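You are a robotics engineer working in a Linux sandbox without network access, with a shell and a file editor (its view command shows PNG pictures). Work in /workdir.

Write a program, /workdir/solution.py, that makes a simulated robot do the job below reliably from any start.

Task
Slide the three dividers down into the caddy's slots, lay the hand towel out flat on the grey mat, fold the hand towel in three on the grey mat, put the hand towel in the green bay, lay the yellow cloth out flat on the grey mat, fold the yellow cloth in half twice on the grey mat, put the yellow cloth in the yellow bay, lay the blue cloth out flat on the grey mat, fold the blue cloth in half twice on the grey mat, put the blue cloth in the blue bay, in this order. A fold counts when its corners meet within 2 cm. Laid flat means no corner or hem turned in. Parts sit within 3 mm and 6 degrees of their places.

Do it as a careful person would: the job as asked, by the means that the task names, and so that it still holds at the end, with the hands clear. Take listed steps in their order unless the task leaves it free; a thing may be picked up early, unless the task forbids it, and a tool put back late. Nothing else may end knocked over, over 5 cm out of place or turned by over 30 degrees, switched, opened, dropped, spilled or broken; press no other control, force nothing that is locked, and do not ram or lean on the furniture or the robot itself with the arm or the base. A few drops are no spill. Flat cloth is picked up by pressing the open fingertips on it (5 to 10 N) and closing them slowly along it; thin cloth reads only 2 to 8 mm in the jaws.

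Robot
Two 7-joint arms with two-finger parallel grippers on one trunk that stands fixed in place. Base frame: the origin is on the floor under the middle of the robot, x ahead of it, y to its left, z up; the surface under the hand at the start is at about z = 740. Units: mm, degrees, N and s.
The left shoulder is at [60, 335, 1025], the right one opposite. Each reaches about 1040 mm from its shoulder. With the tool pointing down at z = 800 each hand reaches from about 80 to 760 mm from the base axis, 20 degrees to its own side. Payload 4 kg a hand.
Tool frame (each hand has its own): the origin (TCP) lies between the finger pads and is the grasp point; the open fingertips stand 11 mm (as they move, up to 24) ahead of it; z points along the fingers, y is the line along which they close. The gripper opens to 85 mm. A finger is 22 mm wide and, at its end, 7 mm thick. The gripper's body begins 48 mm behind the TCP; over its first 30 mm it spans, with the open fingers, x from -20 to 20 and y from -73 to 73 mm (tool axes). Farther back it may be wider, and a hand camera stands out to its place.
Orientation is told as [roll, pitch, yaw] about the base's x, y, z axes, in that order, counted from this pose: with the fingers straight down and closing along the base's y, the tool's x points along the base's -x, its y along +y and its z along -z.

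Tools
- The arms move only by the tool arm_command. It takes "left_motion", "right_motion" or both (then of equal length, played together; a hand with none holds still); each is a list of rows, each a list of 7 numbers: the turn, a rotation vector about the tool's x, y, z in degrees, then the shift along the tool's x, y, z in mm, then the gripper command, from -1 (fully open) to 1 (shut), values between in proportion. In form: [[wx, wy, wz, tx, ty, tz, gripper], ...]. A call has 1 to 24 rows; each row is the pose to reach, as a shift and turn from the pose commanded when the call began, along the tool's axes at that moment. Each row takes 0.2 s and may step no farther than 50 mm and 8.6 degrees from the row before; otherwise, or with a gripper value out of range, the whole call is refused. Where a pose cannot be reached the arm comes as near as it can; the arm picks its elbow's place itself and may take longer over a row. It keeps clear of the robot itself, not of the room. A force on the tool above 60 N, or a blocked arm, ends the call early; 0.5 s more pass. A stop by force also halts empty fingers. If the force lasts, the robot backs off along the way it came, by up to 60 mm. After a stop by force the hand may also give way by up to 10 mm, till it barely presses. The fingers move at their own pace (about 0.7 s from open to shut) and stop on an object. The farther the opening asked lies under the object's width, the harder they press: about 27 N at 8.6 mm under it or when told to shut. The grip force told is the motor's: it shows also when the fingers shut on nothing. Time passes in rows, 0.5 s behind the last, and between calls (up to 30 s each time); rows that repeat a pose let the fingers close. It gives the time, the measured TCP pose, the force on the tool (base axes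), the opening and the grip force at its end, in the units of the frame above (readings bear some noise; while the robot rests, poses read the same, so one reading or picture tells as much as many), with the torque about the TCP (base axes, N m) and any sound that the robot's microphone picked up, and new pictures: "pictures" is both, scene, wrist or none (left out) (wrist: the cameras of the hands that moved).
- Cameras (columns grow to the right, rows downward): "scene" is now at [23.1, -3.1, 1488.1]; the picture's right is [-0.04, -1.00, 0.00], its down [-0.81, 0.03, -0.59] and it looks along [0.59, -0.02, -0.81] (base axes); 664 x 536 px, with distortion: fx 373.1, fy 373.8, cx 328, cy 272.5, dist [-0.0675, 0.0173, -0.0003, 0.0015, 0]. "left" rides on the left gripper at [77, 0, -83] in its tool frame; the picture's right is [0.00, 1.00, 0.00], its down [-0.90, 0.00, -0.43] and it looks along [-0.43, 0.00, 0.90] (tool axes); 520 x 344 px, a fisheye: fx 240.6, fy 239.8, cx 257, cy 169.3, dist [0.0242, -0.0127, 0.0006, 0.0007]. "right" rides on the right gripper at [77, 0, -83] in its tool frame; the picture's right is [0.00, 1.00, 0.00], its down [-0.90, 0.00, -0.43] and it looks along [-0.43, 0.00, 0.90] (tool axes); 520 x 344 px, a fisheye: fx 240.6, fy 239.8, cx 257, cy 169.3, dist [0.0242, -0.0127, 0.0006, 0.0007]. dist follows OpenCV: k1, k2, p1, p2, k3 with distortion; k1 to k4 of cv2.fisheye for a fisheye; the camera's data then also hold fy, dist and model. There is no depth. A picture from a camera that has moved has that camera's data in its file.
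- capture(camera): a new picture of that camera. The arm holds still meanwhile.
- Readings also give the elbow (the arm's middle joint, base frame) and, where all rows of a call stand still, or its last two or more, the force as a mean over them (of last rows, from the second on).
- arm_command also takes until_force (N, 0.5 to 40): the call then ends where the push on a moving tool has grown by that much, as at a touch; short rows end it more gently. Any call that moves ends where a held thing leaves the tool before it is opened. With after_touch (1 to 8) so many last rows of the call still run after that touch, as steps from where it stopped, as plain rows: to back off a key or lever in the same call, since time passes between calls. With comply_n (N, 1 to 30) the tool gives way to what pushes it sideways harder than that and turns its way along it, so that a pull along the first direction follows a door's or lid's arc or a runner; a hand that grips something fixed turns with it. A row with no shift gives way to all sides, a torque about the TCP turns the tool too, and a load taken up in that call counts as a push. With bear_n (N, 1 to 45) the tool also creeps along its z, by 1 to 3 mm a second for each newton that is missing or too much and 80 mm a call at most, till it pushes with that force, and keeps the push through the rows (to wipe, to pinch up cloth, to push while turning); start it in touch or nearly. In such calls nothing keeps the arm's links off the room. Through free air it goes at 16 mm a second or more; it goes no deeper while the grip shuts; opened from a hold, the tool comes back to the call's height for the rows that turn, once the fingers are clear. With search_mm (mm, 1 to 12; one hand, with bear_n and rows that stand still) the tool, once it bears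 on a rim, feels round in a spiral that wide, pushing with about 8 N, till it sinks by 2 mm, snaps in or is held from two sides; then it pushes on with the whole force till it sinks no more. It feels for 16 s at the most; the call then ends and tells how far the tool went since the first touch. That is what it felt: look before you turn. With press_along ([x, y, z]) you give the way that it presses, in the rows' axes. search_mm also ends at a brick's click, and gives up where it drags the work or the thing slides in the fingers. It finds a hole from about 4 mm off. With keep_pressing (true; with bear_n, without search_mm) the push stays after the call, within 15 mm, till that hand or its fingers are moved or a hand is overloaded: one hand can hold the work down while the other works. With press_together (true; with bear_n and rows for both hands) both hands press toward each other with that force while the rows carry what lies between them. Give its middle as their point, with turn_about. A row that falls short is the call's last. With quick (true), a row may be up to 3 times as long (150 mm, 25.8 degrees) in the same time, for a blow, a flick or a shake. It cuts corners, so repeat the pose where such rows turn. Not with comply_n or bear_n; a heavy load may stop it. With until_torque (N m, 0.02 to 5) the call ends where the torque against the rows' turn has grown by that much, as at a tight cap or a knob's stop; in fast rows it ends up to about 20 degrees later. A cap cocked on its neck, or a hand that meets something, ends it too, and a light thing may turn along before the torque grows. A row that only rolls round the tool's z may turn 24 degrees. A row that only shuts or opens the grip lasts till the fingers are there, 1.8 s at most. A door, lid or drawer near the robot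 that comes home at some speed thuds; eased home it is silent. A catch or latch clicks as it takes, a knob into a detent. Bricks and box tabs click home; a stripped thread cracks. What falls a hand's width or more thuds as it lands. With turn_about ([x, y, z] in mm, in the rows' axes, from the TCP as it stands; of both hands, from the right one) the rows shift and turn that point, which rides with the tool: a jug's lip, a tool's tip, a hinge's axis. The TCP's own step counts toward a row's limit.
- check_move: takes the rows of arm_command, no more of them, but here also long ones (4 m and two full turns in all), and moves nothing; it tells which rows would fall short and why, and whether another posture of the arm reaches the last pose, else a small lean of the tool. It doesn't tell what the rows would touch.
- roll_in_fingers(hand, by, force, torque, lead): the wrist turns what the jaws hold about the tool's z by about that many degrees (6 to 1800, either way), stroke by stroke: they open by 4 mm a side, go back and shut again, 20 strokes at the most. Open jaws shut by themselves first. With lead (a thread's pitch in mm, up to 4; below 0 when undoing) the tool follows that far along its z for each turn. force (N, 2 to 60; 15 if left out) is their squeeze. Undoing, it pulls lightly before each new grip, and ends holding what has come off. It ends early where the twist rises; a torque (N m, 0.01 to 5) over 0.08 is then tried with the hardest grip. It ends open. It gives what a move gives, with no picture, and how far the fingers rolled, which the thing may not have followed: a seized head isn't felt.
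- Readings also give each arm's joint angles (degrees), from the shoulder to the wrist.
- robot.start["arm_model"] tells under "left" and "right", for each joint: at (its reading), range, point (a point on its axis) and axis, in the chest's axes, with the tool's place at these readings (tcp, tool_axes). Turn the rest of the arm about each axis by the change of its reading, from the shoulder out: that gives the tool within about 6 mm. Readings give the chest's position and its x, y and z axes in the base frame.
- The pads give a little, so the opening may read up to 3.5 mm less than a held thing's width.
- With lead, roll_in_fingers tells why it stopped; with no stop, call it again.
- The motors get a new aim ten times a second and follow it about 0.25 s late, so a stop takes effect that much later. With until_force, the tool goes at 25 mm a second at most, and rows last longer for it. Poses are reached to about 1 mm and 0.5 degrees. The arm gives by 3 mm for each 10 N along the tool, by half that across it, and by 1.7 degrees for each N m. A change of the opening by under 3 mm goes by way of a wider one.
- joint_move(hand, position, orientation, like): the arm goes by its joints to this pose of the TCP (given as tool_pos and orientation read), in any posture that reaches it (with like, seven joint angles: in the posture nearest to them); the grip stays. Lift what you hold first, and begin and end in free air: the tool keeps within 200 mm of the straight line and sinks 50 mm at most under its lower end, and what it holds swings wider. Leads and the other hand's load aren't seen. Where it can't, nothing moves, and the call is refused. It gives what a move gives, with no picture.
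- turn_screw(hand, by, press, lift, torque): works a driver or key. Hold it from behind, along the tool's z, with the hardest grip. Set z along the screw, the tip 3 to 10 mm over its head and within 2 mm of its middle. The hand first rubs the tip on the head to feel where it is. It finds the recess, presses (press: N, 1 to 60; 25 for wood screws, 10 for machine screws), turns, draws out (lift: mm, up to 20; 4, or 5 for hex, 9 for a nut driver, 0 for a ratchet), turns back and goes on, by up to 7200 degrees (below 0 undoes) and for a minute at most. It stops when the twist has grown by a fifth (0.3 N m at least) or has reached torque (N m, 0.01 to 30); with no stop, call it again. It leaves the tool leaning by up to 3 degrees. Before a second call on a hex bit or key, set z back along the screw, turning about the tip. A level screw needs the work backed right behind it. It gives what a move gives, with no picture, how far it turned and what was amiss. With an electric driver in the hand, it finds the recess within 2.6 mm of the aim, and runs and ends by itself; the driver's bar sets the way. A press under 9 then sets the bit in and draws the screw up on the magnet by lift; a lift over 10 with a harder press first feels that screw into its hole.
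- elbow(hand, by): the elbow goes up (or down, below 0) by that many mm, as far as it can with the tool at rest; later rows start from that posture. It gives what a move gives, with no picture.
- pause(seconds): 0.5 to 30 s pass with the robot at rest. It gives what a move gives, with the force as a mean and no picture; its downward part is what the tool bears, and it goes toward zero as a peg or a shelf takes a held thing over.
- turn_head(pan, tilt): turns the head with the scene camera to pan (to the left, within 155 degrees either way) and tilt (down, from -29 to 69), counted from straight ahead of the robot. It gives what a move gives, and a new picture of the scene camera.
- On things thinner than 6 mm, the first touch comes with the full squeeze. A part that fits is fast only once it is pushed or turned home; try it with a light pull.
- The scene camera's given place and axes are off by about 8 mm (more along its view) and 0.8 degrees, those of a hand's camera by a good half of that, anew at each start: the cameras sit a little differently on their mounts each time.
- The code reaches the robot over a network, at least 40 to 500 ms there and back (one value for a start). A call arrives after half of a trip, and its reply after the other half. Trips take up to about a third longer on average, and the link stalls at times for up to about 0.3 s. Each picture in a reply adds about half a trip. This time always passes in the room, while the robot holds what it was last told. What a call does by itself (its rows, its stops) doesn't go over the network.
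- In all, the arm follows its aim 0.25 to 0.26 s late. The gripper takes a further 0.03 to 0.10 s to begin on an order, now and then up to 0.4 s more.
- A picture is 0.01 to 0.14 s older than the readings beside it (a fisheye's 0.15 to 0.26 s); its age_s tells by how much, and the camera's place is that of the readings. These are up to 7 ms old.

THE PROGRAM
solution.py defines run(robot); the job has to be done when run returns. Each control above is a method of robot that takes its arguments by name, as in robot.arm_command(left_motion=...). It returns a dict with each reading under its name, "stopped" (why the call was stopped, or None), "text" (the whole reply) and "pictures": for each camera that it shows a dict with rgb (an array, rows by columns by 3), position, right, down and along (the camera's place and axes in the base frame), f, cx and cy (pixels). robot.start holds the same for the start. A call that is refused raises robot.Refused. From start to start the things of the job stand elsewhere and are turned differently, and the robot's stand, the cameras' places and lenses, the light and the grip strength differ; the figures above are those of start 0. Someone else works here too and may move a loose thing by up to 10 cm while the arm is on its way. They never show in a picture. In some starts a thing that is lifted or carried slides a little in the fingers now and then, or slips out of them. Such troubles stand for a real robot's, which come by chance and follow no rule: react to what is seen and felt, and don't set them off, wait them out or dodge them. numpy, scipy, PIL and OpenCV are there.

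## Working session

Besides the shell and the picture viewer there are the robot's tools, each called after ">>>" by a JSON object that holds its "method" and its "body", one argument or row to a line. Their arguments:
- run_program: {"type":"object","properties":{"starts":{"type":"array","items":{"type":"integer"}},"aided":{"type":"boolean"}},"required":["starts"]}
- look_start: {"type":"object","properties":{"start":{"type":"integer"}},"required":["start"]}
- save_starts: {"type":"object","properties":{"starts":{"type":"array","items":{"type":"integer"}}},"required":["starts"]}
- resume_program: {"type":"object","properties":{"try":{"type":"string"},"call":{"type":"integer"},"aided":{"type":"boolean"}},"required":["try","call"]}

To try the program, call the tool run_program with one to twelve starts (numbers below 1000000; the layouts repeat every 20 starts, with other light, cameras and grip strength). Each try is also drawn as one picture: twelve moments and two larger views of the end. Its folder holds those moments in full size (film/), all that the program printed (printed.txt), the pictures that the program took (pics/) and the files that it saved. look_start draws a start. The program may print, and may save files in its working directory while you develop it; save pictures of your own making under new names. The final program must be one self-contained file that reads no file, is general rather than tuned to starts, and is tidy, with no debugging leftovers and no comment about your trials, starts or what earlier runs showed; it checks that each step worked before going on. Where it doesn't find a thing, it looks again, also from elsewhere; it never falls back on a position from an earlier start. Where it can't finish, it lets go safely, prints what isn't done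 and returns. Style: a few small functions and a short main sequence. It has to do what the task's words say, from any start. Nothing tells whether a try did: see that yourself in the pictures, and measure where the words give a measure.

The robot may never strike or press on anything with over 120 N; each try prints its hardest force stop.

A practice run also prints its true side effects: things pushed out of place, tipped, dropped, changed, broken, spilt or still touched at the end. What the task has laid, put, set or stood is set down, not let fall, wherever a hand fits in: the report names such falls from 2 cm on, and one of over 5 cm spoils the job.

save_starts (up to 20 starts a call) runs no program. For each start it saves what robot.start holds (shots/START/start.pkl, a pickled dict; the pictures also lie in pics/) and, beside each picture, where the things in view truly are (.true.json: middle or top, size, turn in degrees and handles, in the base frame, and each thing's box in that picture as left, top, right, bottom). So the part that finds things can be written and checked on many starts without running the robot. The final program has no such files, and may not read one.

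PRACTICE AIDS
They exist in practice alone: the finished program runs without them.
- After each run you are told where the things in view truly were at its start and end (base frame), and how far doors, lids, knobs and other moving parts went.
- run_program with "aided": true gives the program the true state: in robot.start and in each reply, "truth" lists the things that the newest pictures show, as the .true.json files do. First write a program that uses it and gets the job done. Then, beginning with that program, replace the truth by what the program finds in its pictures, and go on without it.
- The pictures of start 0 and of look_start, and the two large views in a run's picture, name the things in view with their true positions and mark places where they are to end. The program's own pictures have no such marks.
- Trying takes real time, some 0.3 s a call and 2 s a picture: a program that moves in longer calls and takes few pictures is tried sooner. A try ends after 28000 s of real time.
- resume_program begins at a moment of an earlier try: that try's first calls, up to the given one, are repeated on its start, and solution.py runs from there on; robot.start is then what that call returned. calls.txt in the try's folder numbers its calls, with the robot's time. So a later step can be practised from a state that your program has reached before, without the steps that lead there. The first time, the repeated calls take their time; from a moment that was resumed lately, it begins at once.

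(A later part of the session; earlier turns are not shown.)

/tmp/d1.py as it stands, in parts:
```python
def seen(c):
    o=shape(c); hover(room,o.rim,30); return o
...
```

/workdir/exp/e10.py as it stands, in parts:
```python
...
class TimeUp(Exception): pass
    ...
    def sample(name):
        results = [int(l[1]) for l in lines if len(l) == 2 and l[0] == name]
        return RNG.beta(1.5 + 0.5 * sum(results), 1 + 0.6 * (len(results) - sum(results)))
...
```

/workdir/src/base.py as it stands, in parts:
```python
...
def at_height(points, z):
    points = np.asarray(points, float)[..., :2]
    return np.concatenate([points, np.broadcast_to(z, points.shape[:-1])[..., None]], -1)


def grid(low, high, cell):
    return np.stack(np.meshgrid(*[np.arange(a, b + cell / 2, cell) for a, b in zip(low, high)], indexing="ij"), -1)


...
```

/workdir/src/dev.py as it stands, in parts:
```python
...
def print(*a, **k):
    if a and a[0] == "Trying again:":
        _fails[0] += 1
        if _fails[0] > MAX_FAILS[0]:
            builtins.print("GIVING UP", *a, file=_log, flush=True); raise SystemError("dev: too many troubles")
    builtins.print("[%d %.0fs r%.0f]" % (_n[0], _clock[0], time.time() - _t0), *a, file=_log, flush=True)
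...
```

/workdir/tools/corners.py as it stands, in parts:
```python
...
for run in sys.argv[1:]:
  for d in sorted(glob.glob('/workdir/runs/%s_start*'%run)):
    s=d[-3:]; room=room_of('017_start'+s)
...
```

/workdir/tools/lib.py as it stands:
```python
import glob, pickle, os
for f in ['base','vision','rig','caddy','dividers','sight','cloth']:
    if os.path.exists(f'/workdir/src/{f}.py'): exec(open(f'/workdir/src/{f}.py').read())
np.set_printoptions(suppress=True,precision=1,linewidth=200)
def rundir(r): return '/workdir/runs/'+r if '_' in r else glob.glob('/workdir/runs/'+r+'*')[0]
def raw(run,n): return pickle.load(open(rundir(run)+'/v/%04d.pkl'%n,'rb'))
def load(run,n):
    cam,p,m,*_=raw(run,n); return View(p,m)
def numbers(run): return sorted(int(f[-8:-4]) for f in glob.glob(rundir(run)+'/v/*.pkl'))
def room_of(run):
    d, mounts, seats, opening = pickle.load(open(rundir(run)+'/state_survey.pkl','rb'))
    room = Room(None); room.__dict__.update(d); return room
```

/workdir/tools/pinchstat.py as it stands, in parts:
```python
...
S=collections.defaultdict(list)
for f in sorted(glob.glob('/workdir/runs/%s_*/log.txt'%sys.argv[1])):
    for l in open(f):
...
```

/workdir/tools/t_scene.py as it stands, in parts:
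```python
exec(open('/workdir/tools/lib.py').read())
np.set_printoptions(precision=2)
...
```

View /workdir/view/m.png

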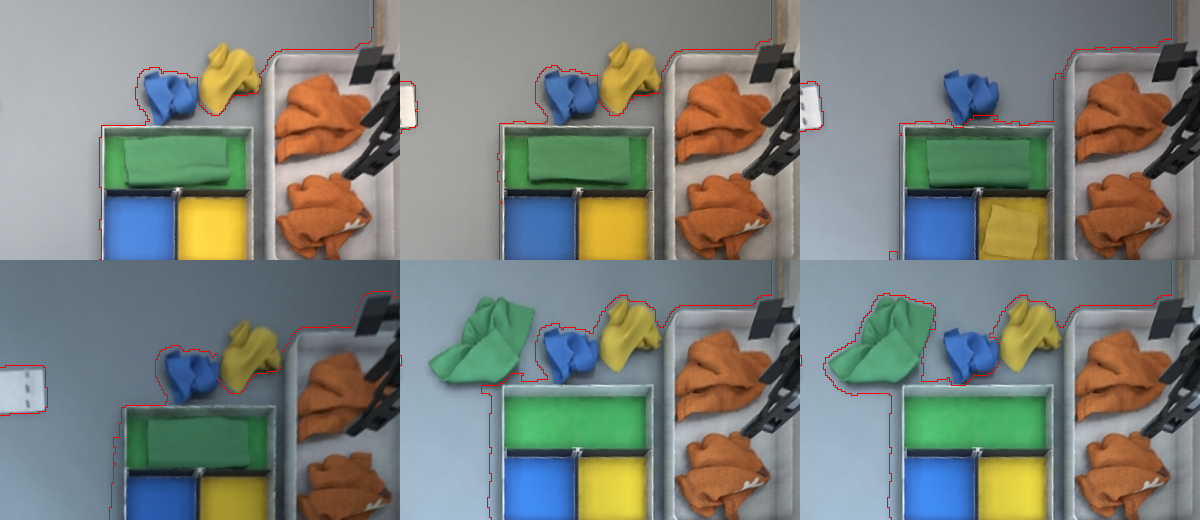

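>>> {"method": "run_program", "body": {
  "starts": [513,514,515,516,517,518,519,520,521,522,523,524]
}}

```text
start 513: the program ran to its end; ended at 1364 s after 532 calls; force stops 0; side effects: none; picture: runs/021_start513/film.png
truly, at the start (base frame, mm): divider middle [635.0, 330.0, 759.0], turned -85.0 degrees; divider middle [673.0, 333.0, 759.0], turned -85.0 degrees; divider middle [711.0, 336.0, 759.0], turned -85.0 degrees; hand towel middle [724.0, 56.0, 756.0]; grey mat top [660.0, -40.0, 740.0], turned 90.0 degrees; green bay top [531.0, -165.0, 744.0], turned -90.0 degrees; yellow cloth middle [752.0, -295.0, 760.0]; yellow bay top [366.0, -255.0, 744.0], turned -90.0 degrees; blue cloth middle [697.0, -147.0, 759.0]; blue bay top [366.0, -75.0, 744.0], turned -90.0 degrees; control knob middle [541.0, 687.0, 752.0], turned -90.0 degrees; control knob middle [541.0, 743.0, 752.0], turned -90.0 degrees; cloth caddy middle [442.0, -165.0, 757.0], turned -90.0 degrees; fuse middle [595.0, 678.0, 753.0], turned -90.0 degrees; relay middle [607.0, 743.0, 761.0], turned -75.0 degrees; fuse middle [637.0, 678.0, 753.0], turned -90.0 degrees
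truly, at the end (base frame, mm): divider middle [635.0, 330.0, 759.0], turned -85.0 degrees; divider middle [673.0, 333.0, 759.0], turned -85.0 degrees; divider middle [711.0, 336.0, 759.0], turned -85.0 degrees; hand towel middle [724.0, 56.0, 756.0]; grey mat top [660.0, -40.0, 740.0], turned 90.0 degrees; green bay top [531.0, -165.0, 744.0], turned -90.0 degrees; yellow cloth middle [349.0, 376.0, 759.0]; yellow bay top [366.0, -255.0, 744.0], turned -90.0 degrees; blue cloth middle [697.0, -147.0, 759.0]; blue bay top [366.0, -75.0, 744.0], turned -90.0 degrees; cloth caddy middle [442.0, -165.0, 757.0], turned -90.0 degrees; divider holder middle [673.0, 333.0, 748.0], turned -85.0 degrees; orange t-shirt middle [396.0, -517.0, 766.0]; fuse middle [637.0, 678.0, 753.0], turned -90.0 degrees; fuse middle [679.0, 678.0, 753.0], turned -90.0 degrees; shirt basket middle [520.0, -525.0, 765.0], turned -90.0 degrees

start 514: the program ran to its end; ended at 1359 s after 578 calls; force stops 0; side effects: none; picture: runs/021_start514/film.png
truly, at the start (base frame, mm): divider middle [631.0, 387.0, 759.0], turned -104.0 degrees; divider middle [668.0, 378.0, 759.0], turned -104.0 degrees; divider middle [704.0, 369.0, 759.0], turned -104.0 degrees; hand towel middle [724.0, 56.0, 756.0]; grey mat top [660.0, -40.0, 740.0], turned 90.0 degrees; green bay top [531.0, -165.0, 744.0], turned -90.0 degrees; yellow cloth middle [752.0, -295.0, 760.0]; yellow bay top [366.0, -255.0, 744.0], turned -90.0 degrees; blue cloth middle [697.0, -147.0, 759.0]; blue bay top [366.0, -75.0, 744.0], turned -90.0 degrees; cloth caddy middle [442.0, -165.0, 757.0], turned -90.0 degrees; orange t-shirt middle [396.0, -517.0, 766.0]; shirt basket middle [520.0, -525.0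, 765.0], turned -90.0 degrees; orange t-shirt middle [635.0, -509.0, 770.0]
truly, at the end (base frame, mm): divider middle [631.0, 387.0, 759.0], turned -104.0 degrees; divider middle [668.0, 378.0, 759.0], turned -104.0 degrees; divider middle [704.0, 369.0, 759.0], turned -104.0 degrees; hand towel middle [724.0, 56.0, 756.0]; grey mat top [660.0, -40.0, 740.0], turned 90.0 degrees; green bay top [531.0, -165.0, 744.0], turned -90.0 degrees; yellow cloth middle [752.0, -295.0, 760.0]; yellow bay top [366.0, -255.0, 744.0], turned -90.0 degrees; blue cloth middle [429.0, 343.0, 749.0]; blue bay top [366.0, -75.0, 744.0], turned -90.0 degrees; cloth caddy middle [442.0, -165.0, 757.0], turned -90.0 degrees; divider holder middle [668.0, 378.0, 748.0], turned -104.0 degrees; control knob middle [541.0, 687.0, 752.0], turned -90.0 degrees; fuse middle [595.0, 678.0, 753.0], turned -90.0 degrees; fuse middle [637.0, 678.0, 753.0], turned -90.0 degrees; control knob middle [541.0, 743.0, 752.0], turned -90.0 degrees

start 515: the program ran to its end; ended at 1357 s after 544 calls; force stops 0; side effects: none; picture: runs/021_start515/film.png
truly, at the start (base frame, mm): divider middle [636.0, 349.0, 759.0], turned -64.0 degrees; divider middle [670.0, 366.0, 759.0], turned -64.0 degrees; divider middle [704.0, 382.0, 759.0], turned -64.0 degrees; hand towel middle [724.0, 56.0, 756.0]; grey mat top [660.0, -40.0, 740.0], turned 90.0 degrees; green bay top [531.0, -165.0, 744.0], turned -90.0 degrees; yellow cloth middle [752.0, -295.0, 760.0]; yellow bay top [366.0, -255.0, 744.0], turned -90.0 degrees; blue cloth middle [697.0, -147.0, 759.0]; blue bay top [366.0, -75.0, 744.0], turned -90.0 degrees; cloth caddy middle [442.0, -165.0, 757.0], turned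 -90.0 degrees; divider holder middle [670.0, 366.0, 748.0], turned -64.0 degrees; orange t-shirt middle [396.0, -517.0, 766.0]
truly, at the end (base frame, mm): divider middle [636.0, 349.0, 759.0], turned -64.0 degrees; divider middle [670.0, 366.0, 759.0], turned -64.0 degrees; divider middle [704.0, 382.0, 759.0], turned -64.0 degrees; hand towel middle [724.0, 56.0, 756.0]; grey mat top [660.0, -40.0, 740.0], turned 90.0 degrees; green bay top [531.0, -165.0, 744.0], turned -90.0 degrees; yellow cloth middle [424.0, 234.0, 742.0]; yellow bay top [366.0, -255.0, 744.0], turned -90.0 degrees; blue cloth middle [697.0, -147.0, 759.0]; blue bay top [366.0, -75.0, 744.0], turned -90.0 degrees; cloth caddy middle [442.0, -165.0, 757.0], turned -90.0 degrees; divider holder middle [670.0, 366.0, 748.0], turned -64.0 degrees

start 516: the program ran to its end; ended at 1405 s after 556 calls; force stops 0; side effects: none; picture: runs/021_start516/film.png
truly, at the start (base frame, mm): divider middle [636.0, 394.0, 759.0], turned -101.0 degrees; divider middle [673.0, 387.0, 759.0], turned -101.0 degrees; divider middle [710.0, 380.0, 759.0], turned -101.0 degrees; hand towel middle [724.0, 56.0, 756.0]; grey mat top [660.0, -40.0, 740.0], turned 90.0 degrees; green bay top [531.0, -165.0, 744.0], turned -90.0 degrees; yellow cloth middle [752.0, -295.0, 760.0]; yellow bay top [366.0, -255.0, 744.0], turned -90.0 degrees; blue cloth middle [697.0, -147.0, 759.0]; blue bay top [366.0, -75.0, 744.0], turned -90.0 degrees; control knob middle [541.0, 687.0, 752.0], turned -90.0 degrees; control knob middle [541.0, 743.0, 752.0], turned -90.0 degrees; cloth caddy middle [442.0, -165.0, 757.0], turned -90.0 degrees; orange t-shirt middle [635.0, -509.0, 770.0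]; fuse middle [595.0, 678.0, 753.0], turned -90.0 degrees; relay middle [607.0, 743.0, 761.0], turned -75.0 degrees
truly, at the end (base frame, mm): divider middle [636.0, 394.0, 759.0], turned -101.0 degrees; divider middle [673.0, 387.0, 759.0], turned -101.0 degrees; divider middle [710.0, 380.0, 759.0], turned -101.0 degrees; hand towel middle [724.0, 56.0, 756.0]; grey mat top [660.0, -40.0, 740.0], turned 90.0 degrees; green bay top [531.0, -165.0, 744.0], turned -90.0 degrees; yellow cloth middle [752.0, -296.0, 760.0]; yellow bay top [366.0, -255.0, 744.0], turned -90.0 degrees; blue cloth middle [404.0, 303.0, 748.0]; blue bay top [366.0, -75.0, 744.0], turned -90.0 degrees; cloth caddy middle [442.0, -165.0, 757.0], turned -90.0 degrees; divider holder middle [673.0, 387.0, 748.0], turned -101.0 degrees; orange t-shirt middle [396.0, -517.0, 766.0]; control knob middle [541.0, 743.0, 752.0], turned -90.0 degrees; fuse middle [679.0, 678.0, 753.0], turned -90.0 degrees; shirt basket middle [520.0, -525.0, 765.0], turned -90.0 degrees

start 517: the program ran to its end; ended at 1467 s after 608 calls; force stops 0; side effects: none; picture: runs/021_start517/film.png
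truly, at the start (base frame, mm): divider middle [633.0, 316.0, 759.0], turned -81.0 degrees; divider middle [671.0, 322.0, 759.0], turned -81.0 degrees; divider middle [708.0, 328.0, 759.0], turned -81.0 degrees; hand towel middle [724.0, 56.0, 756.0]; grey mat top [660.0, -40.0, 740.0], turned 90.0 degrees; green bay top [532.0, -165.0, 744.0], turned -90.0 degrees; yellow cloth middle [753.0, -295.0, 760.0]; yellow bay top [366.0, -255.0, 744.0], turned -90.0 degrees; blue cloth middle [697.0, -147.0, 759.0]; blue bay top [366.0, -75.0, 744.0], turned -90.0 degrees; cloth caddy middle [442.0, -165.0, 757.0], turned -90.0 degrees; orange t-shirt middle [635.0, -509.0, 770.0]; orange t-shirt middle [396.0, -517.0, 766.0]; shirt basket middle [520.0, -525.0, 765.0], turned -90.0 degrees; divider holder middle [671.0, 322.0, 748.0], turned -81.0 degrees
truly, at the end (base frame, mm): divider middle [633.0, 316.0, 759.0], turned -81.0 degrees; divider middle [671.0, 322.0, 759.0], turned -81.0 degrees; divider middle [708.0, 328.0, 759.0], turned -81.0 degrees; hand towel middle [724.0, 56.0, 756.0]; grey mat top [660.0, -40.0, 740.0], turned 90.0 degrees; green bay top [532.0, -165.0, 744.0], turned -90.0 degrees; yellow cloth middle [406.0, 210.0, 749.0]; yellow bay top [366.0, -255.0, 744.0], turned -90.0 degrees; blue cloth middle [697.0, -147.0, 759.0]; blue bay top [366.0, -75.0, 744.0], turned -90.0 degrees; cloth caddy middle [442.0, -165.0, 757.0], turned -90.0 degrees; divider holder middle [671.0, 322.0, 748.0], turned -81.0 degrees; orange t-shirt middle [396.0, -517.0, 766.0]; shirt basket middle [520.0, -525.0, 765.0], turned -90.0 degrees; orange t-shirt middle [635.0, -509.0, 770.0]

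start 518: the program ran to its end; ended at 1401 s after 539 calls; force stops 0; side effects: none; picture: runs/021_start518/film.png
truly, at the start (base frame, mm): divider middle [639.0, 343.0, 759.0], turned -115.0 degrees; divider middle [673.0, 327.0, 759.0], turned -115.0 degrees; divider middle [708.0, 311.0, 759.0], turned -115.0 degrees; hand towel middle [724.0, 56.0, 756.0]; grey mat top [660.0, -40.0, 740.0], turned 90.0 degrees; green bay top [532.0, -165.0, 744.0], turned -90.0 degrees; yellow cloth middle [753.0, -295.0, 760.0]; yellow bay top [366.0, -255.0, 744.0], turned -90.0 degrees; blue cloth middle [697.0, -147.0, 759.0]; blue bay top [366.0, -75.0, 744.0], turned -90.0 degrees; cloth caddy middle [442.0, -165.0, 757.0], turned -90.0 degrees; orange t-shirt middle [396.0, -517.0, 766.0]; divider holder middle [673.0, 327.0, 748.0], turned -115.0 degrees; shirt basket middle [520.0, -525.0, 765.0], turned -90.0 degrees; orange t-shirt middle [635.0, -509.0, 770.0]
truly, at the end (base frame, mm): divider middle [639.0, 343.0, 759.0], turned -115.0 degrees; divider middle [673.0, 327.0, 759.0], turned -115.0 degrees; divider middle [708.0, 311.0, 759.0], turned -115.0 degrees; hand towel middle [724.0, 56.0, 756.0]; grey mat top [660.0, -40.0, 740.0], turned 90.0 degrees; green bay top [532.0, -165.0, 744.0], turned -90.0 degrees; yellow cloth middle [753.0, -295.0, 760.0]; yellow bay top [366.0, -255.0, 744.0], turned -90.0 degrees; blue cloth middle [406.0, 281.0, 750.0]; blue bay top [366.0, -75.0, 744.0], turned -90.0 degrees; cloth caddy middle [442.0, -165.0, 757.0], turned -90.0 degrees; divider holder middle [673.0, 327.0, 748.0], turned -115.0 degrees; orange t-shirt middle [396.0, -517.0, 766.0]; control knob middle [541.0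, 743.0, 752.0], turned -90.0 degrees; fuse middle [679.0, 678.0, 753.0], turned -90.0 degrees; shirt basket middle [520.0, -525.0, 765.0], turned -90.0 degrees

start 519: the program ran to its end; ended at 1375 s after 532 calls; force stops 0; side effects: none; picture: runs/021_start519/film.png
truly, at the start (base frame, mm): divider middle [628.0, 388.0, 759.0], turned -114.0 degrees; divider middle [663.0, 372.0, 759.0], turned -114.0 degrees; divider middle [697.0, 357.0, 759.0], turned -114.0 degrees; hand towel middle [724.0, 56.0, 756.0]; grey mat top [660.0, -40.0, 740.0], turned 90.0 degrees; green bay top [531.0, -165.0, 744.0], turned -90.0 degrees; yellow cloth middle [752.0, -295.0, 760.0]; yellow bay top [366.0, -255.0, 744.0], turned -90.0 degrees; blue cloth middle [697.0, -147.0, 759.0]; blue bay top [366.0, -75.0, 744.0], turned -90.0 degrees; cloth caddy middle [442.0, -165.0, 757.0], turned -90.0 degrees; divider holder middle [663.0, 372.0, 748.0], turned -114.0 degrees
truly, at the end (base frame, mm): divider middle [628.0, 388.0, 759.0], turned -114.0 degrees; divider middle [663.0, 372.0, 759.0], turned -114.0 degrees; divider middle [697.0, 357.0, 759.0], turned -114.0 degrees; hand towel middle [724.0, 56.0, 756.0]; grey mat top [660.0, -40.0, 740.0], turned 90.0 degrees; green bay top [531.0, -165.0, 744.0], turned -90.0 degrees; yellow cloth middle [445.0, 288.0, 751.0]; yellow bay top [366.0, -255.0, 744.0], turned -90.0 degrees; blue cloth middle [697.0, -147.0, 759.0]; blue bay top [366.0, -75.0, 744.0], turned -90.0 degrees; cloth caddy middle [442.0, -165.0, 757.0], turned -90.0 degrees; divider holder middle [663.0, 372.0, 748.0], turned -114.0 degrees; control knob middle [541.0, 687.0, 752.0], turned -90.0 degrees; fuse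 middle [595.0, 678.0, 753.0], turned -90.0 degrees; orange t-shirt middle [396.0, -517.0, 766.0]; fuse middle [637.0, 678.0, 753.0], turned -90.0 degrees

start 520: the program ran to its end; ended at 1362 s after 506 calls; force stops 0; side effects: none; picture: runs/021_start520/film.png
truly, at the start (base frame, mm): divider middle [626.0, 309.0, 759.0], turned -86.0 degrees; divider middle [664.0, 311.0, 759.0], turned -86.0 degrees; divider middle [702.0, 314.0, 759.0], turned -86.0 degrees; hand towel middle [724.0, 56.0, 756.0]; grey mat top [660.0, -40.0, 740.0], turned 90.0 degrees; green bay top [532.0, -165.0, 744.0], turned -90.0 degrees; yellow cloth middle [753.0, -295.0, 760.0]; yellow bay top [366.0, -255.0, 744.0], turned -90.0 degrees; blue cloth middle [697.0, -147.0, 759.0]; blue bay top [366.0, -75.0, 744.0], turned -90.0 degrees; divider holder middle [664.0, 311.0, 748.0], turned -86.0 degrees; cloth caddy middle [442.0, -165.0, 757.0], turned -90.0 degrees; orange t-shirt middle [396.0, -517.0, 766.0]; shirt basket middle [520.0, -525.0, 765.0], turned -90.0 degrees; orange t-shirt middle [635.0, -509.0, 770.0]
truly, at the end (base frame, mm): divider middle [626.0, 309.0, 759.0], turned -86.0 degrees; divider middle [664.0, 311.0, 759.0], turned -86.0 degrees; divider middle [702.0, 314.0, 759.0], turned -86.0 degrees; hand towel middle [724.0, 56.0, 756.0]; grey mat top [660.0, -40.0, 740.0], turned 90.0 degrees; green bay top [532.0, -165.0, 744.0], turned -90.0 degrees; yellow cloth middle [753.0, -295.0, 760.0]; yellow bay top [366.0, -255.0, 744.0], turned -90.0 degrees; blue cloth middle [372.0, 266.0, 748.0]; blue bay top [366.0, -75.0, 744.0], turned -90.0 degrees; cloth caddy middle [442.0, -165.0, 757.0], turned -90.0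 degrees; control knob middle [541.0, 687.0, 752.0], turned -90.0 degrees; divider holder middle [664.0, 311.0, 748.0], turned -86.0 degrees; fuse middle [595.0, 678.0, 753.0], turned -90.0 degrees; fuse middle [637.0, 678.0, 753.0], turned -90.0 degrees; control knob middle [541.0, 743.0, 752.0], turned -90.0 degrees

start 521: the program ran to its end; ended at 1356 s after 506 calls; force stops 0; side effects: cloth yellow is still touched; picture: runs/021_start521/film.png
truly, at the start (base frame, mm): divider middle [627.0, 328.0, 759.0], turned -86.0 degrees; divider middle [665.0, 331.0, 759.0], turned -86.0 degrees; divider middle [703.0, 334.0, 759.0], turned -86.0 degrees; hand towel middle [724.0, 56.0, 756.0]; grey mat top [660.0, -40.0, 740.0], turned 90.0 degrees; green bay top [532.0, -165.0, 744.0], turned -90.0 degrees; yellow cloth middle [753.0, -295.0, 760.0]; yellow bay top [366.0, -255.0, 744.0], turned -90.0 degrees; blue cloth middle [697.0, -147.0, 759.0]; blue bay top [366.0, -75.0, 744.0], turned -90.0 degrees; divider holder middle [665.0, 331.0, 748.0], turned -86.0 degrees; cloth caddy middle [442.0, -165.0, 757.0], turned -90.0 degrees; orange t-shirt middle [396.0, -517.0, 766.0]; shirt basket middle [520.0, -525.0, 765.0], turned -90.0 degrees; orange t-shirt middle [635.0, -509.0, 770.0]
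truly, at the end (base frame, mm): divider middle [627.0, 328.0, 759.0], turned -86.0 degrees; divider middle [665.0, 331.0, 759.0], turned -86.0 degrees; divider middle [703.0, 334.0, 759.0], turned -86.0 degrees; hand towel middle [724.0, 56.0, 756.0]; grey mat top [660.0, -40.0, 740.0], turned 90.0 degrees; green bay top [532.0, -165.0, 744.0], turned -90.0 degrees; yellow cloth middle [395.0, 269.0, 743.0]; yellow bay top [366.0, -255.0, 744.0], turned -90.0 degrees; blue cloth middle [697.0, -147.0, 759.0]; blue bay top [366.0, -75.0, 744.0], turned -90.0 degrees; cloth caddy middle [442.0, -165.0, 757.0], turned -90.0 degrees; divider holder middle [665.0, 331.0, 748.0], turned -86.0 degrees; orange t-shirt middle [396.0, -517.0, 766.0]; shirt basket middle [520.0, -525.0, 765.0], turned -90.0 degrees; control knob middle [541.0, 687.0, 752.0], turned -90.0 degrees; fuse middle [595.0, 678.0, 753.0], turned -90.0 degrees

start 522: the program ran to its end; ended at 1377 s after 581 calls; force stops 0; side effects: none; picture: runs/021_start522/film.png
truly, at the start (base frame, mm): divider middle [631.0, 372.0, 759.0], turned -91.0 degrees; divider middle [669.0, 372.0, 759.0], turned -91.0 degrees; divider middle [707.0, 371.0, 759.0], turned -91.0 degrees; hand towel middle [724.0, 56.0, 756.0]; grey mat top [660.0, -40.0, 740.0], turned 90.0 degrees; green bay top [531.0, -165.0, 744.0], turned -90.0 degrees; yellow cloth middle [752.0, -295.0, 760.0]; yellow bay top [366.0, -255.0, 744.0], turned -90.0 degrees; blue cloth middle [697.0, -147.0, 759.0]; blue bay top [366.0, -75.0, 744.0], turned -90.0 degrees; cloth caddy middle [442.0, -165.0, 757.0], turned -90.0 degrees; orange t-shirt middle [635.0, -509.0, 770.0]; divider holder middle [669.0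, 372.0, 748.0], turned -91.0 degrees; shirt basket middle [520.0, -525.0, 765.0], turned -90.0 degrees; orange t-shirt middle [396.0, -517.0, 766.0]
truly, at the end (base frame, mm): divider middle [631.0, 372.0, 759.0], turned -91.0 degrees; divider middle [669.0, 372.0, 759.0], turned -91.0 degrees; divider middle [707.0, 371.0, 759.0], turned -91.0 degrees; hand towel middle [724.0, 56.0, 756.0]; grey mat top [660.0, -40.0, 740.0], turned 90.0 degrees; yellow cloth middle [752.0, -295.0, 760.0]; yellow bay top [366.0, -255.0, 744.0], turned -90.0 degrees; blue cloth middle [405.0, 239.0, 743.0]; blue bay top [366.0, -75.0, 744.0], turned -90.0 degrees; divider holder middle [669.0, 372.0, 748.0], turned -91.0 degrees; cloth caddy middle [442.0, -165.0, 757.0], turned -90.0 degrees

start 523: the program ran to its end; ended at 1466 s after 589 calls; force stops 0; side effects: cloth yellow is still touched; picture: runs/021_start523/film.png
truly, at the start (base frame, mm): divider middle [582.0, 263.0, 759.0], turned -87.0 degrees; divider middle [620.0, 264.0, 759.0], turned -87.0 degrees; divider middle [658.0, 266.0, 759.0], turned -87.0 degrees; hand towel middle [674.0, 6.0, 756.0]; grey mat top [610.0, -90.0, 740.0], turned 90.0 degrees; green bay top [482.0, -215.0, 744.0], turned -90.0 degrees; yellow cloth middle [703.0, -345.0, 760.0]; yellow bay top [316.0, -305.0, 744.0], turned -90.0 degrees; blue cloth middle [647.0, -197.0, 759.0]; blue bay top [316.0, -125.0, 744.0], turned -90.0 degrees; divider holder middle [620.0, 264.0, 748.0], turned -87.0 degrees; cloth caddy middle [392.0, -215.0, 757.0], turned -90.0 degrees; orange t-shirt middle [585.0, -559.0, 770.0]; shirt basket middle [470.0, -575.0, 765.0], turned -90.0 degrees; orange t-shirt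 middle [346.0, -567.0, 766.0]
truly, at the end (base frame, mm): divider middle [582.0, 263.0, 759.0], turned -87.0 degrees; divider middle [620.0, 264.0, 759.0], turned -87.0 degrees; divider middle [658.0, 266.0, 759.0], turned -87.0 degrees; hand towel middle [674.0, 6.0, 756.0]; grey mat top [610.0, -90.0, 740.0], turned 90.0 degrees; green bay top [482.0, -215.0, 744.0], turned -90.0 degrees; yellow cloth middle [398.0, 166.0, 744.0]; yellow bay top [316.0, -305.0, 744.0], turned -90.0 degrees; blue cloth middle [648.0, -197.0, 760.0]; blue bay top [316.0, -125.0, 744.0], turned -90.0 degrees; cloth caddy middle [392.0, -215.0, 757.0], turned -90.0 degrees; divider holder middle [620.0, 264.0, 748.0], turned -87.0 degrees; orange t-shirt middle [346.0, -567.0, 766.0]; shirt basket middle [470.0, -575.0, 765.0], turned -90.0 degrees

start 524: the program ran to its end; ended at 1401 s after 588 calls; force stops 0; side effects: cloth blue is still touched; picture: runs/021_start524/film.png
truly, at the start (base frame, mm): divider middle [628.0, 347.0, 759.0], turned -113.0 degrees; divider middle [663.0, 332.0, 759.0], turned -113.0 degrees; divider middle [698.0, 317.0, 759.0], turned -113.0 degrees; hand towel middle [724.0, 56.0, 756.0]; grey mat top [660.0, -40.0, 740.0], turned 90.0 degrees; green bay top [532.0, -165.0, 744.0], turned -90.0 degrees; yellow cloth middle [753.0, -295.0, 760.0]; yellow bay top [366.0, -255.0, 744.0], turned -90.0 degrees; blue cloth middle [697.0, -147.0, 759.0]; blue bay top [366.0, -75.0, 744.0], turned -90.0 degrees; cloth caddy middle [442.0, -165.0, 757.0], turned -90.0 degrees; orange t-shirt middle [635.0, -509.0, 770.0]; shirt basket middle [520.0, -525.0, 765.0], turned -90.0 degrees; orange t-shirt middle [396.0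, -517.0, 766.0]; divider holder middle [663.0, 332.0, 748.0], turned -113.0 degrees
truly, at the end (base frame, mm): divider middle [628.0, 347.0, 759.0], turned -113.0 degrees; divider middle [663.0, 332.0, 759.0], turned -113.0 degrees; divider middle [698.0, 317.0, 759.0], turned -113.0 degrees; hand towel middle [724.0, 56.0, 756.0]; grey mat top [660.0, -40.0, 740.0], turned 90.0 degrees; green bay top [532.0, -165.0, 744.0], turned -90.0 degrees; yellow cloth middle [753.0, -295.0, 760.0]; yellow bay top [366.0, -255.0, 744.0], turned -90.0 degrees; blue cloth middle [404.0, 200.0, 745.0]; blue bay top [366.0, -75.0, 744.0], turned -90.0 degrees; cloth caddy middle [442.0, -165.0, 757.0], turned -90.0 degrees; divider holder middle [663.0, 332.0, 748.0], turned -113.0 degrees; orange t-shirt middle [396.0, -517.0, 766.0]; shirt basket middle [520.0, -525.0, 765.0], turned -90.0 degrees; orange t-shirt middle [635.0, -509.0, 770.0]
```

```bash
cd /workdir; cat runs/021_*/stack.txt | sort | uniq -c; python3 tools/seq.py 021 | sed 's/!cloth_is_not_i /!/g' | cut -c1-1300
```

```text
      5 B 0
      3 D 0
      5 L 0
      1 L 1
      5 M 0
      4 M 1
      7 P 0
      5 P 1
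513 
   yellow@22 24.30:66:100/6<F1>50[122 243 122 247/4]<F2>28[126 126 123 141/22]:30.36:61:97/4<F1>50[122 246 124 241/4]<F2>26[121 125 124 124/4]<S M>27[128 124 123 127/9]<S M>28[122 126 123 140/8].41:51:50.30.27.43:75:!!arms_would_mee !arms_would_mee 47.30:49.51:71:68:62:61:74:!63:98/7<F1>50[122 249 123 240/5]<F2>27[124 129 122 136/18] .
514 
   blue@12 21.30.52.46:50:92<A>98/4<F1>50[121 246 122 246/4]<F2>27[130 127 121 128/10]<S M>27[136 123 124 123/18]:30.31.52:59:98/7<F1>50[122 245 121 245/4]<F2>31[124 143 136 147/28].49:48:65:95/8<A>98/5<F1>50[122 242 122 245/4]<F2>26[123 125 121 125/5]<S P>27[127 126 123 134/10].42:!43:66:!arms_are_in_ea 66.44:73:98/10<F1>50[122 245 121 244/5]<F2>26[126 123 124 125/8]<S L>27[130 137 119 146/27].38:46.30 .
515 
   yellow@14 24.23:44:76:94/29<A>91<A>84:98/4<F1>51[123 246 123 244/5]<F2>26[116 123 130 127/6]<S P>26[120 127 118 131/12].24.23.37.44:98/3<F1>50[123 245 122 242/3]<F2>27[127 128 124 125/4]<S B>27[122 129 124 130/12].!29.38.50:45:97/15<s>97/15<A>96/10<F1>49[122 247 121 237/5]<F2>27[129 135 120 126/10].46:45:31:34:42.41:51:90<A>
516 
   blue@21 21.!something_hard 21.45.73.58.66:69:98/15<s>98/15<A>100/7<F1>50[122 246 121 245/4]<F2>26[126 122 122 130/6]<S D>23[130 117 98 126/11].39:46.55:48:71:88<A>97/8<F1>50[122 245 121 241/6]<F2>27[117 118 129 144/14].37:33.30.46:46:66:97/18<A>89<A>97/16<s>96/16<A>97/13<s>98/12<F1>50[121 244 122 242/4]<F2>27[125 126 121 129/7]<S P>26[125 125 120 131/7]<S M>26[121 123 117 141/7] .
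517 
   yellow@13 25.39:31:!28:!24:!arms_are_in_ea 24:50:76:98/8<F1>50[122 244 123 246/7]<F2>26[117 126 122 128/16].25.42.43:98/6<F1>50[121 242 122 248/5]<F2>26[129 120 120 126/5]<S P>25[126 120 117 127/5]<S L>25[124 116 124 124/7].47:45:83:98/9<F1>49[119 247 122 236/5]<F2>27[135 125 124 123/16].33.38:51:98/7<F1>50[122 244 120 247/5]<F2>26[122 122 122 127/3]<S M>27[130 125 123 128/10]<S P>27[124 132 135 121/26]:35:94/11<A>99/15<s>99/15<A>98/9<F1>50[121 246 122 242/4]<F2>26[123 124 122 125/5]<S D>
518 
   blue@14 21.40:60:!arms_are_in_ea 62:!arms_are_in_ea 62:80:98/5<F1>50[122 245 121 244/3]<F2>26[125 128 120 126/8]<S M>28[125 128 129 134/11].35.41.66:!60:80:80:68:82:98/9<F1>50[122 246 120 245/4]<F2>27[130 125 120 131/11].!24.57:81:97/6<F1>50[121 249 119 246/12]<F2>28[125 130 131 127/11].45:76:99/4<F1>50[121 244 122 243/3]<F2>26[124 123 122 124/4]<S M>26[126 124 122 127/7]<S P>26[130 120 116 128/9]<S B>26[121 123 118 139/20] .
519 
   yellow@15 24.40:51:84:100/3<F1>50[121 244 122 247/4]<F2>27[128 129 125 125/10]<S B>26[128 122 121 128/15].47:66:80:77:97/6<F1>51[124 247 121 246/7]<F2>27[126 127 125 130/4]<S M>27[120 128 124 132/11].34.33.51:94/6<A>100/5<F1>51[121 248 124 246/6]<F2>26[130 127 118 127/9]<S L>25[126 117 120 123/11].41:53:50:91<A>99/8<F1>50[121 245 124 244/4]<F2>26[124 126 120 126/3]<S L>26[127 122 118 131/6].50.32 .
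520 
   blue@14 21.36:50:74:98/6<F1>51[123 245 124 246/5]<F2>28[133 128 123 131/13].33:45:91<A>96/6<F1>50[121 240 123 251/6]<F2>27[127 126 125 128/5]<S D>26[125 129 113 136/15]:74:83:99/8<F1>49[122 243 120 244/15]:53:73:95/13<F1>50[123 243 122 244/7]<F2>27[127 124 126 127/5]<S P>25[111 122 129 129/9].31.45:85:99/7<F1>50[121 244 122 247/5]<F2>27[127 126 121 130/6]<S P>26[128 126 125 123/15].27 .
521 
   yellow@14 24.31:30:41.37:42.39:72:96/16<s>97/16<A>99/9<F1>50[124 244 121 246/5]<F2>27[118 132 140 127/17].37.49:50.45:57:87<A>96/17<A>97/14<s>96/12<A>98/13<F1>50[120 248 123 246/6].41.!31.34.32.52:84.42:54:74:81:96/15
522 
   blue@12 21.38:65:95/6<A>98/4<F1>50[122 246 122 242/3]<F2>26[120 124 123 127/2]<S M>26[122 122 122 127/3]<S P>26[128 121 119 125/6]<S P>27[137 126 113 136/13].68:75:56:63:93<A>98/6<F1>51[122 247 123 243/4]<F2>27[123 127 122 132/6].!50:62:98/12<F1>50[122 247 121 248/5]<F2>28[129 136 126 132/26]:!arms_would_mee 25.!27.33:!50:60:64:80:100/3<F1>50[122 241 120 245/11].!47.40:34.44:59 :
523 
   yellow@14 25.35:35:64:38:47:32:26:31:27:27.33.49:68:77:69:86:82:80:78:98/8<F1>50[123 245 121 244/4]<F2>27[122 126 132 126/8]<S P>26[125 127 124 127/6]<S D>23[119 121 114 123/15].29.44:88<A>97/13<F1>51[121 250 125 246/9]<F2>28[119 129 128 146/24]:48.64:64:97/8<F1>50[122 246 122 244/4]<F2>26[123 123 118 126/4]<S P>25[125 122 117 128/8].!cloth_is_not_i
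524 
   blue@14 21.38:24.41:!42.51:45:99/10<F1>51[122 251 125 243/3]<F2>26[123 123 124 125/4]<S L>27[102 131 144 143/14].29.43:60:98/7<F1>51[123 250 120 250/11]<F2>26[125 128 122 126/5]<S L>26[128 126 120 126/10]<S B>27[131 124 123 126/14].39:79:91<A>99/13<F1>51[123 246 122 246/4]<F2>28[132 126 128 127/5]<S B>29[136 130 122 134/13].!31.31:39.!41.36.!34:47:49:98/10<F1>50[122 245 121 242/4]<F2>!44[122 227 117 212/5].!cloth_is_not_i
```

```bash
cd /workdir; cat > tools/st.py <<'E'
import re,sys,ast
exec(open('/workdir/tools/lib.py').read())
def trials(run):
    for d in sorted(glob.glob('/workdir/runs/%s_start*'%run)):
        name=d.split('/')[-1]; seen=[]; cop=[]
        for l in open(d+'/log.txt'):
            l=re.sub(r'np.float64\((.*?)\)',r'\1',l)
            m=re.match(r'\[(\d+) .*SEEN (\w+) .* at \[(.*?)\]',l)
            if m: seen.append((int(m[1]),np.array(m[3].split(),float),l)); col=m[2]
            if 'COP pressed' in l: cop=[]
            if 'COP' in l or 'PINCH S' in l or 'HANGING' in l: cop.append(l.split('] ',1)[1].strip())
            m=re.match(r'\[(\d+) .*RESULT (\w+) (\d) (.*)',l)
            if m: yield dict(run=name,v=m[2],ok=int(m[3]),shots=ast.literal_eval(m[4]),before=seen[-2],after=seen[-1],cop=cop,col=col)
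def top(run,n,c,size=220,half=90):
    v=load(run,n); pts=grid(c-half,c+half,2*half/(size-1)); im=v.sample(v.rgb,at_height(pts,745))[::-1,::-1]
    return np.ascontiguousarray(im)
def enhance(im):
    g=np.log(im[...,1].astype(np.float32)+4); h=cv2.GaussianBlur(g,(0,0),0.8)-cv2.GaussianBlur(g,(0,0),5)
    return np.uint8(np.clip(im*np.exp(2.0*h.clip(-.15,.15))[...,None],0,255))
def put(im,t):
    im=np.ascontiguousarray(im); cv2.putText(im,t,(3,14),0,0.5,(255,0,0),1); return im
def sheet(tiles,cols):
    tiles=tiles+[tiles[0]*0]*(-len(tiles)%cols)
    cv2.imwrite('/workdir/view/m.png',np.vstack([np.hstack(tiles[i:i+cols]) for i in range(0,len(tiles),cols)])[...,::-1])
E
cat > /tmp/h2.py <<'E'
exec(open('/workdir/tools/st.py').read())
T=sorted(trials('021'),key=lambda t:t['v']); tiles=[]
for t in T:
    if t['v'] in sys.argv[1]:
        tiles+=[put(enhance(top(t['run'],*t['before'][:2],200)),'%s:%d'%(t['run'][-3:],t['before'][0])),put(enhance(top(t['run'],*t['after'][:2],200)),'%s %d'%(t['v'],t['ok']))]
sheet(tiles,8)
E
python3 /tmp/h2.py PBL
```

```text
(no output)
```

View /workdir/view/m.png

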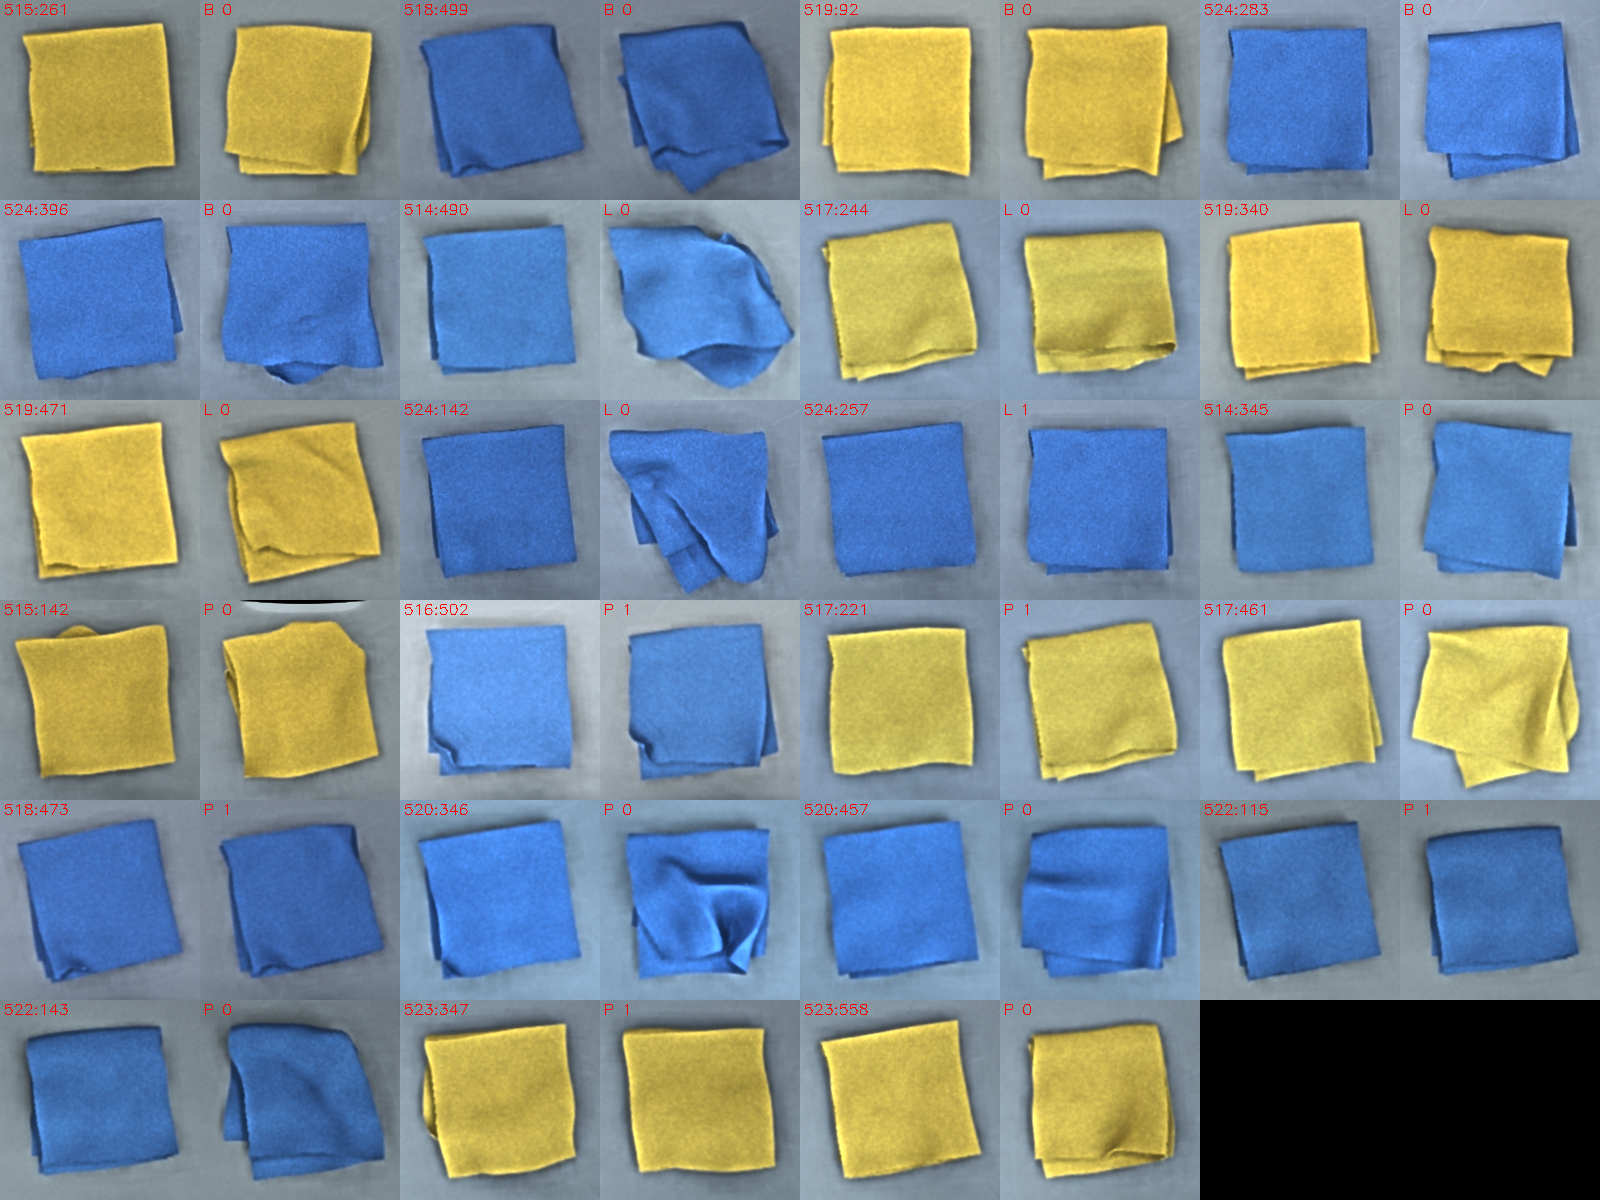

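```bash
cd /workdir; python3 /tmp/h2.py MD; cp view/m.png view/m2.png; cat > /tmp/h3.py <<'E'
exec(open('/workdir/tools/st.py').read())
T=list(trials('021')); tiles=[]
for key in sys.argv[2:]:
    t=next(t for t in T if '%s:%d'%(t['run'][-3:],t['before'][0])==key)
    print(key,t['v'],t['ok']); print('\n'.join('   '+c.replace("'",'') for c in t['cop']))
    for s in sys.argv[1].split(','):
        if s not in t['shots']: tiles.append(np.zeros((260,260,3),np.uint8)); continue
        im=raw(t['run'],t['shots'][s])[1]['rgb']
        y0=20 if s[0]=='d' else 90
        crop=im[y0:y0+250,135:385] if s[0]=='d' else im[130:290,180:340]
        tiles.append(put(enhance(cv2.resize(crop,(260,260),interpolation=cv2.INTER_CUBIC)),key+' '+s+' '+t['v']+str(t['ok'])))
sheet(tiles,len(sys.argv[1].split(',')))
E
python3 /tmp/h3.py bl,cl,dl,br,cr,dr 515:261 514:345 520:457 522:115
```

```text
515:261 B 0
   COP pressed {left: -33, right: -3} {l: (2.5, -12, 7.6, 52.8, 0.9), r: (1.9, -11, 6.9, 53.0, -1.1)}
   COP levelled {left: -27, right: 1} {l: (3.4, -12, 10.4, 52.8, 0.5), r: (1.9, -12, 9.1, 53.0, -1.0)}
   COP levelled {left: -1, right: 4} {l: (3.8, -12, 10.3, 52.8, 0.4), r: (1.9, -12, 10.4, 53.0, -1.0)}
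   COP half {left: 10, right: 14} {l: (7.6, -12, 8.0, 23.6, 4.0), r: (3.3, -12, 9.4, 23.3, 2.9)}
   COP shut {left: 6, right: 16} {l: (20.8, -12, 11.0, 6.9, 4.8), r: (21.1, -12, 9.9, 4.0, 4.4)}
   PINCH S B {left: ([409.0, 211.0, -2.0, -85.0], 5.8), right: ([416.0, 125.0, 2.0, 95.0], 4.0)}
   HANGING [5.3, 4.0] [array([-0.4, -0.2, -0.1]), array([ 0.3,  0.2, -0.2])]
514:345 P 0
   COP pressed {left: -29, right: -4} {l: (2.5, -12, 8.3, 53.0, 1.3), r: (2.1, -12, 8.2, 52.7, -0.4)}
   COP half {left: -14, right: 10} {l: (4.8, -12, 9.4, 22.8, 4.3), r: (3.8, -12, 10.1, 22.9, 3.3)}
   COP shut {left: 13, right: 8} {l: (20.6, -12, 9.1, 5.2, 4.8), r: (21.0, -12, 10.9, 4.9, 4.7)}
   PINCH S P {left: ([406.0, 231.0, -2.0, -86.0], 5.2), right: ([412.0, 147.0, 2.0, 94.0], 4.9)}
   HANGING [4.3, 4.9] [array([-0.2, -1.1, -0.2]), array([0.1, 1.2, 0.3])]
520:457 P 0
   COP pressed {left: -36, right: -8} {l: (2.5, -12, 8.3, 52.3, 0.9), r: (2.2, -12, 7.7, 53.1, -0.5)}
   COP half {left: -21, right: -8} {l: (4.9, -13, 8.9, 24.1, 4.2), r: (4.2, -12, 8.5, 24.0, 3.0)}
   COP shut {left: 1, right: 10} {l: (20.6, -13, 8.7, 5.8, 4.8), r: (20.8, -12, 9.6, 4.2, 4.5)}
   PINCH S P {left: ([407.0, 225.0, -2.0, -82.0], 5.8), right: ([419.0, 141.0, 2.0, 98.0], 4.2)}
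   HANGING [4.6, 4.2] [array([ 0.3, -0.6, -0.7]), array([-0.7,  0.9, -0.3])]
522:115 P 1
   COP pressed {left: -24, right: 0} {l: (2.6, -12, 7.9, 53.2, 0.2), r: (2.1, -12, 7.0, 52.9, -0.8)}
   COP half {left: -7, right: 8} {l: (5.0, -12, 8.8, 24.7, 3.9), r: (3.6, -12, 7.9, 24.7, 3.2)}
   COP shut {left: 16, right: 22} {l: (20.1, -12, 10.6, 12.1, 5.9), r: (21.1, -12, 10.3, 13.0, 6.0)}
   PINCH S P {left: ([420.0, 254.0, -2.0, -81.0], 12.0), right: ([433.0, 171.0, 2.0, 99.0], 12.5)}
   HANGING [6.0, 12.0] [array([-0.3, -2.9,  0.1]), array([-0.7,  3.3, -0.2])]
```

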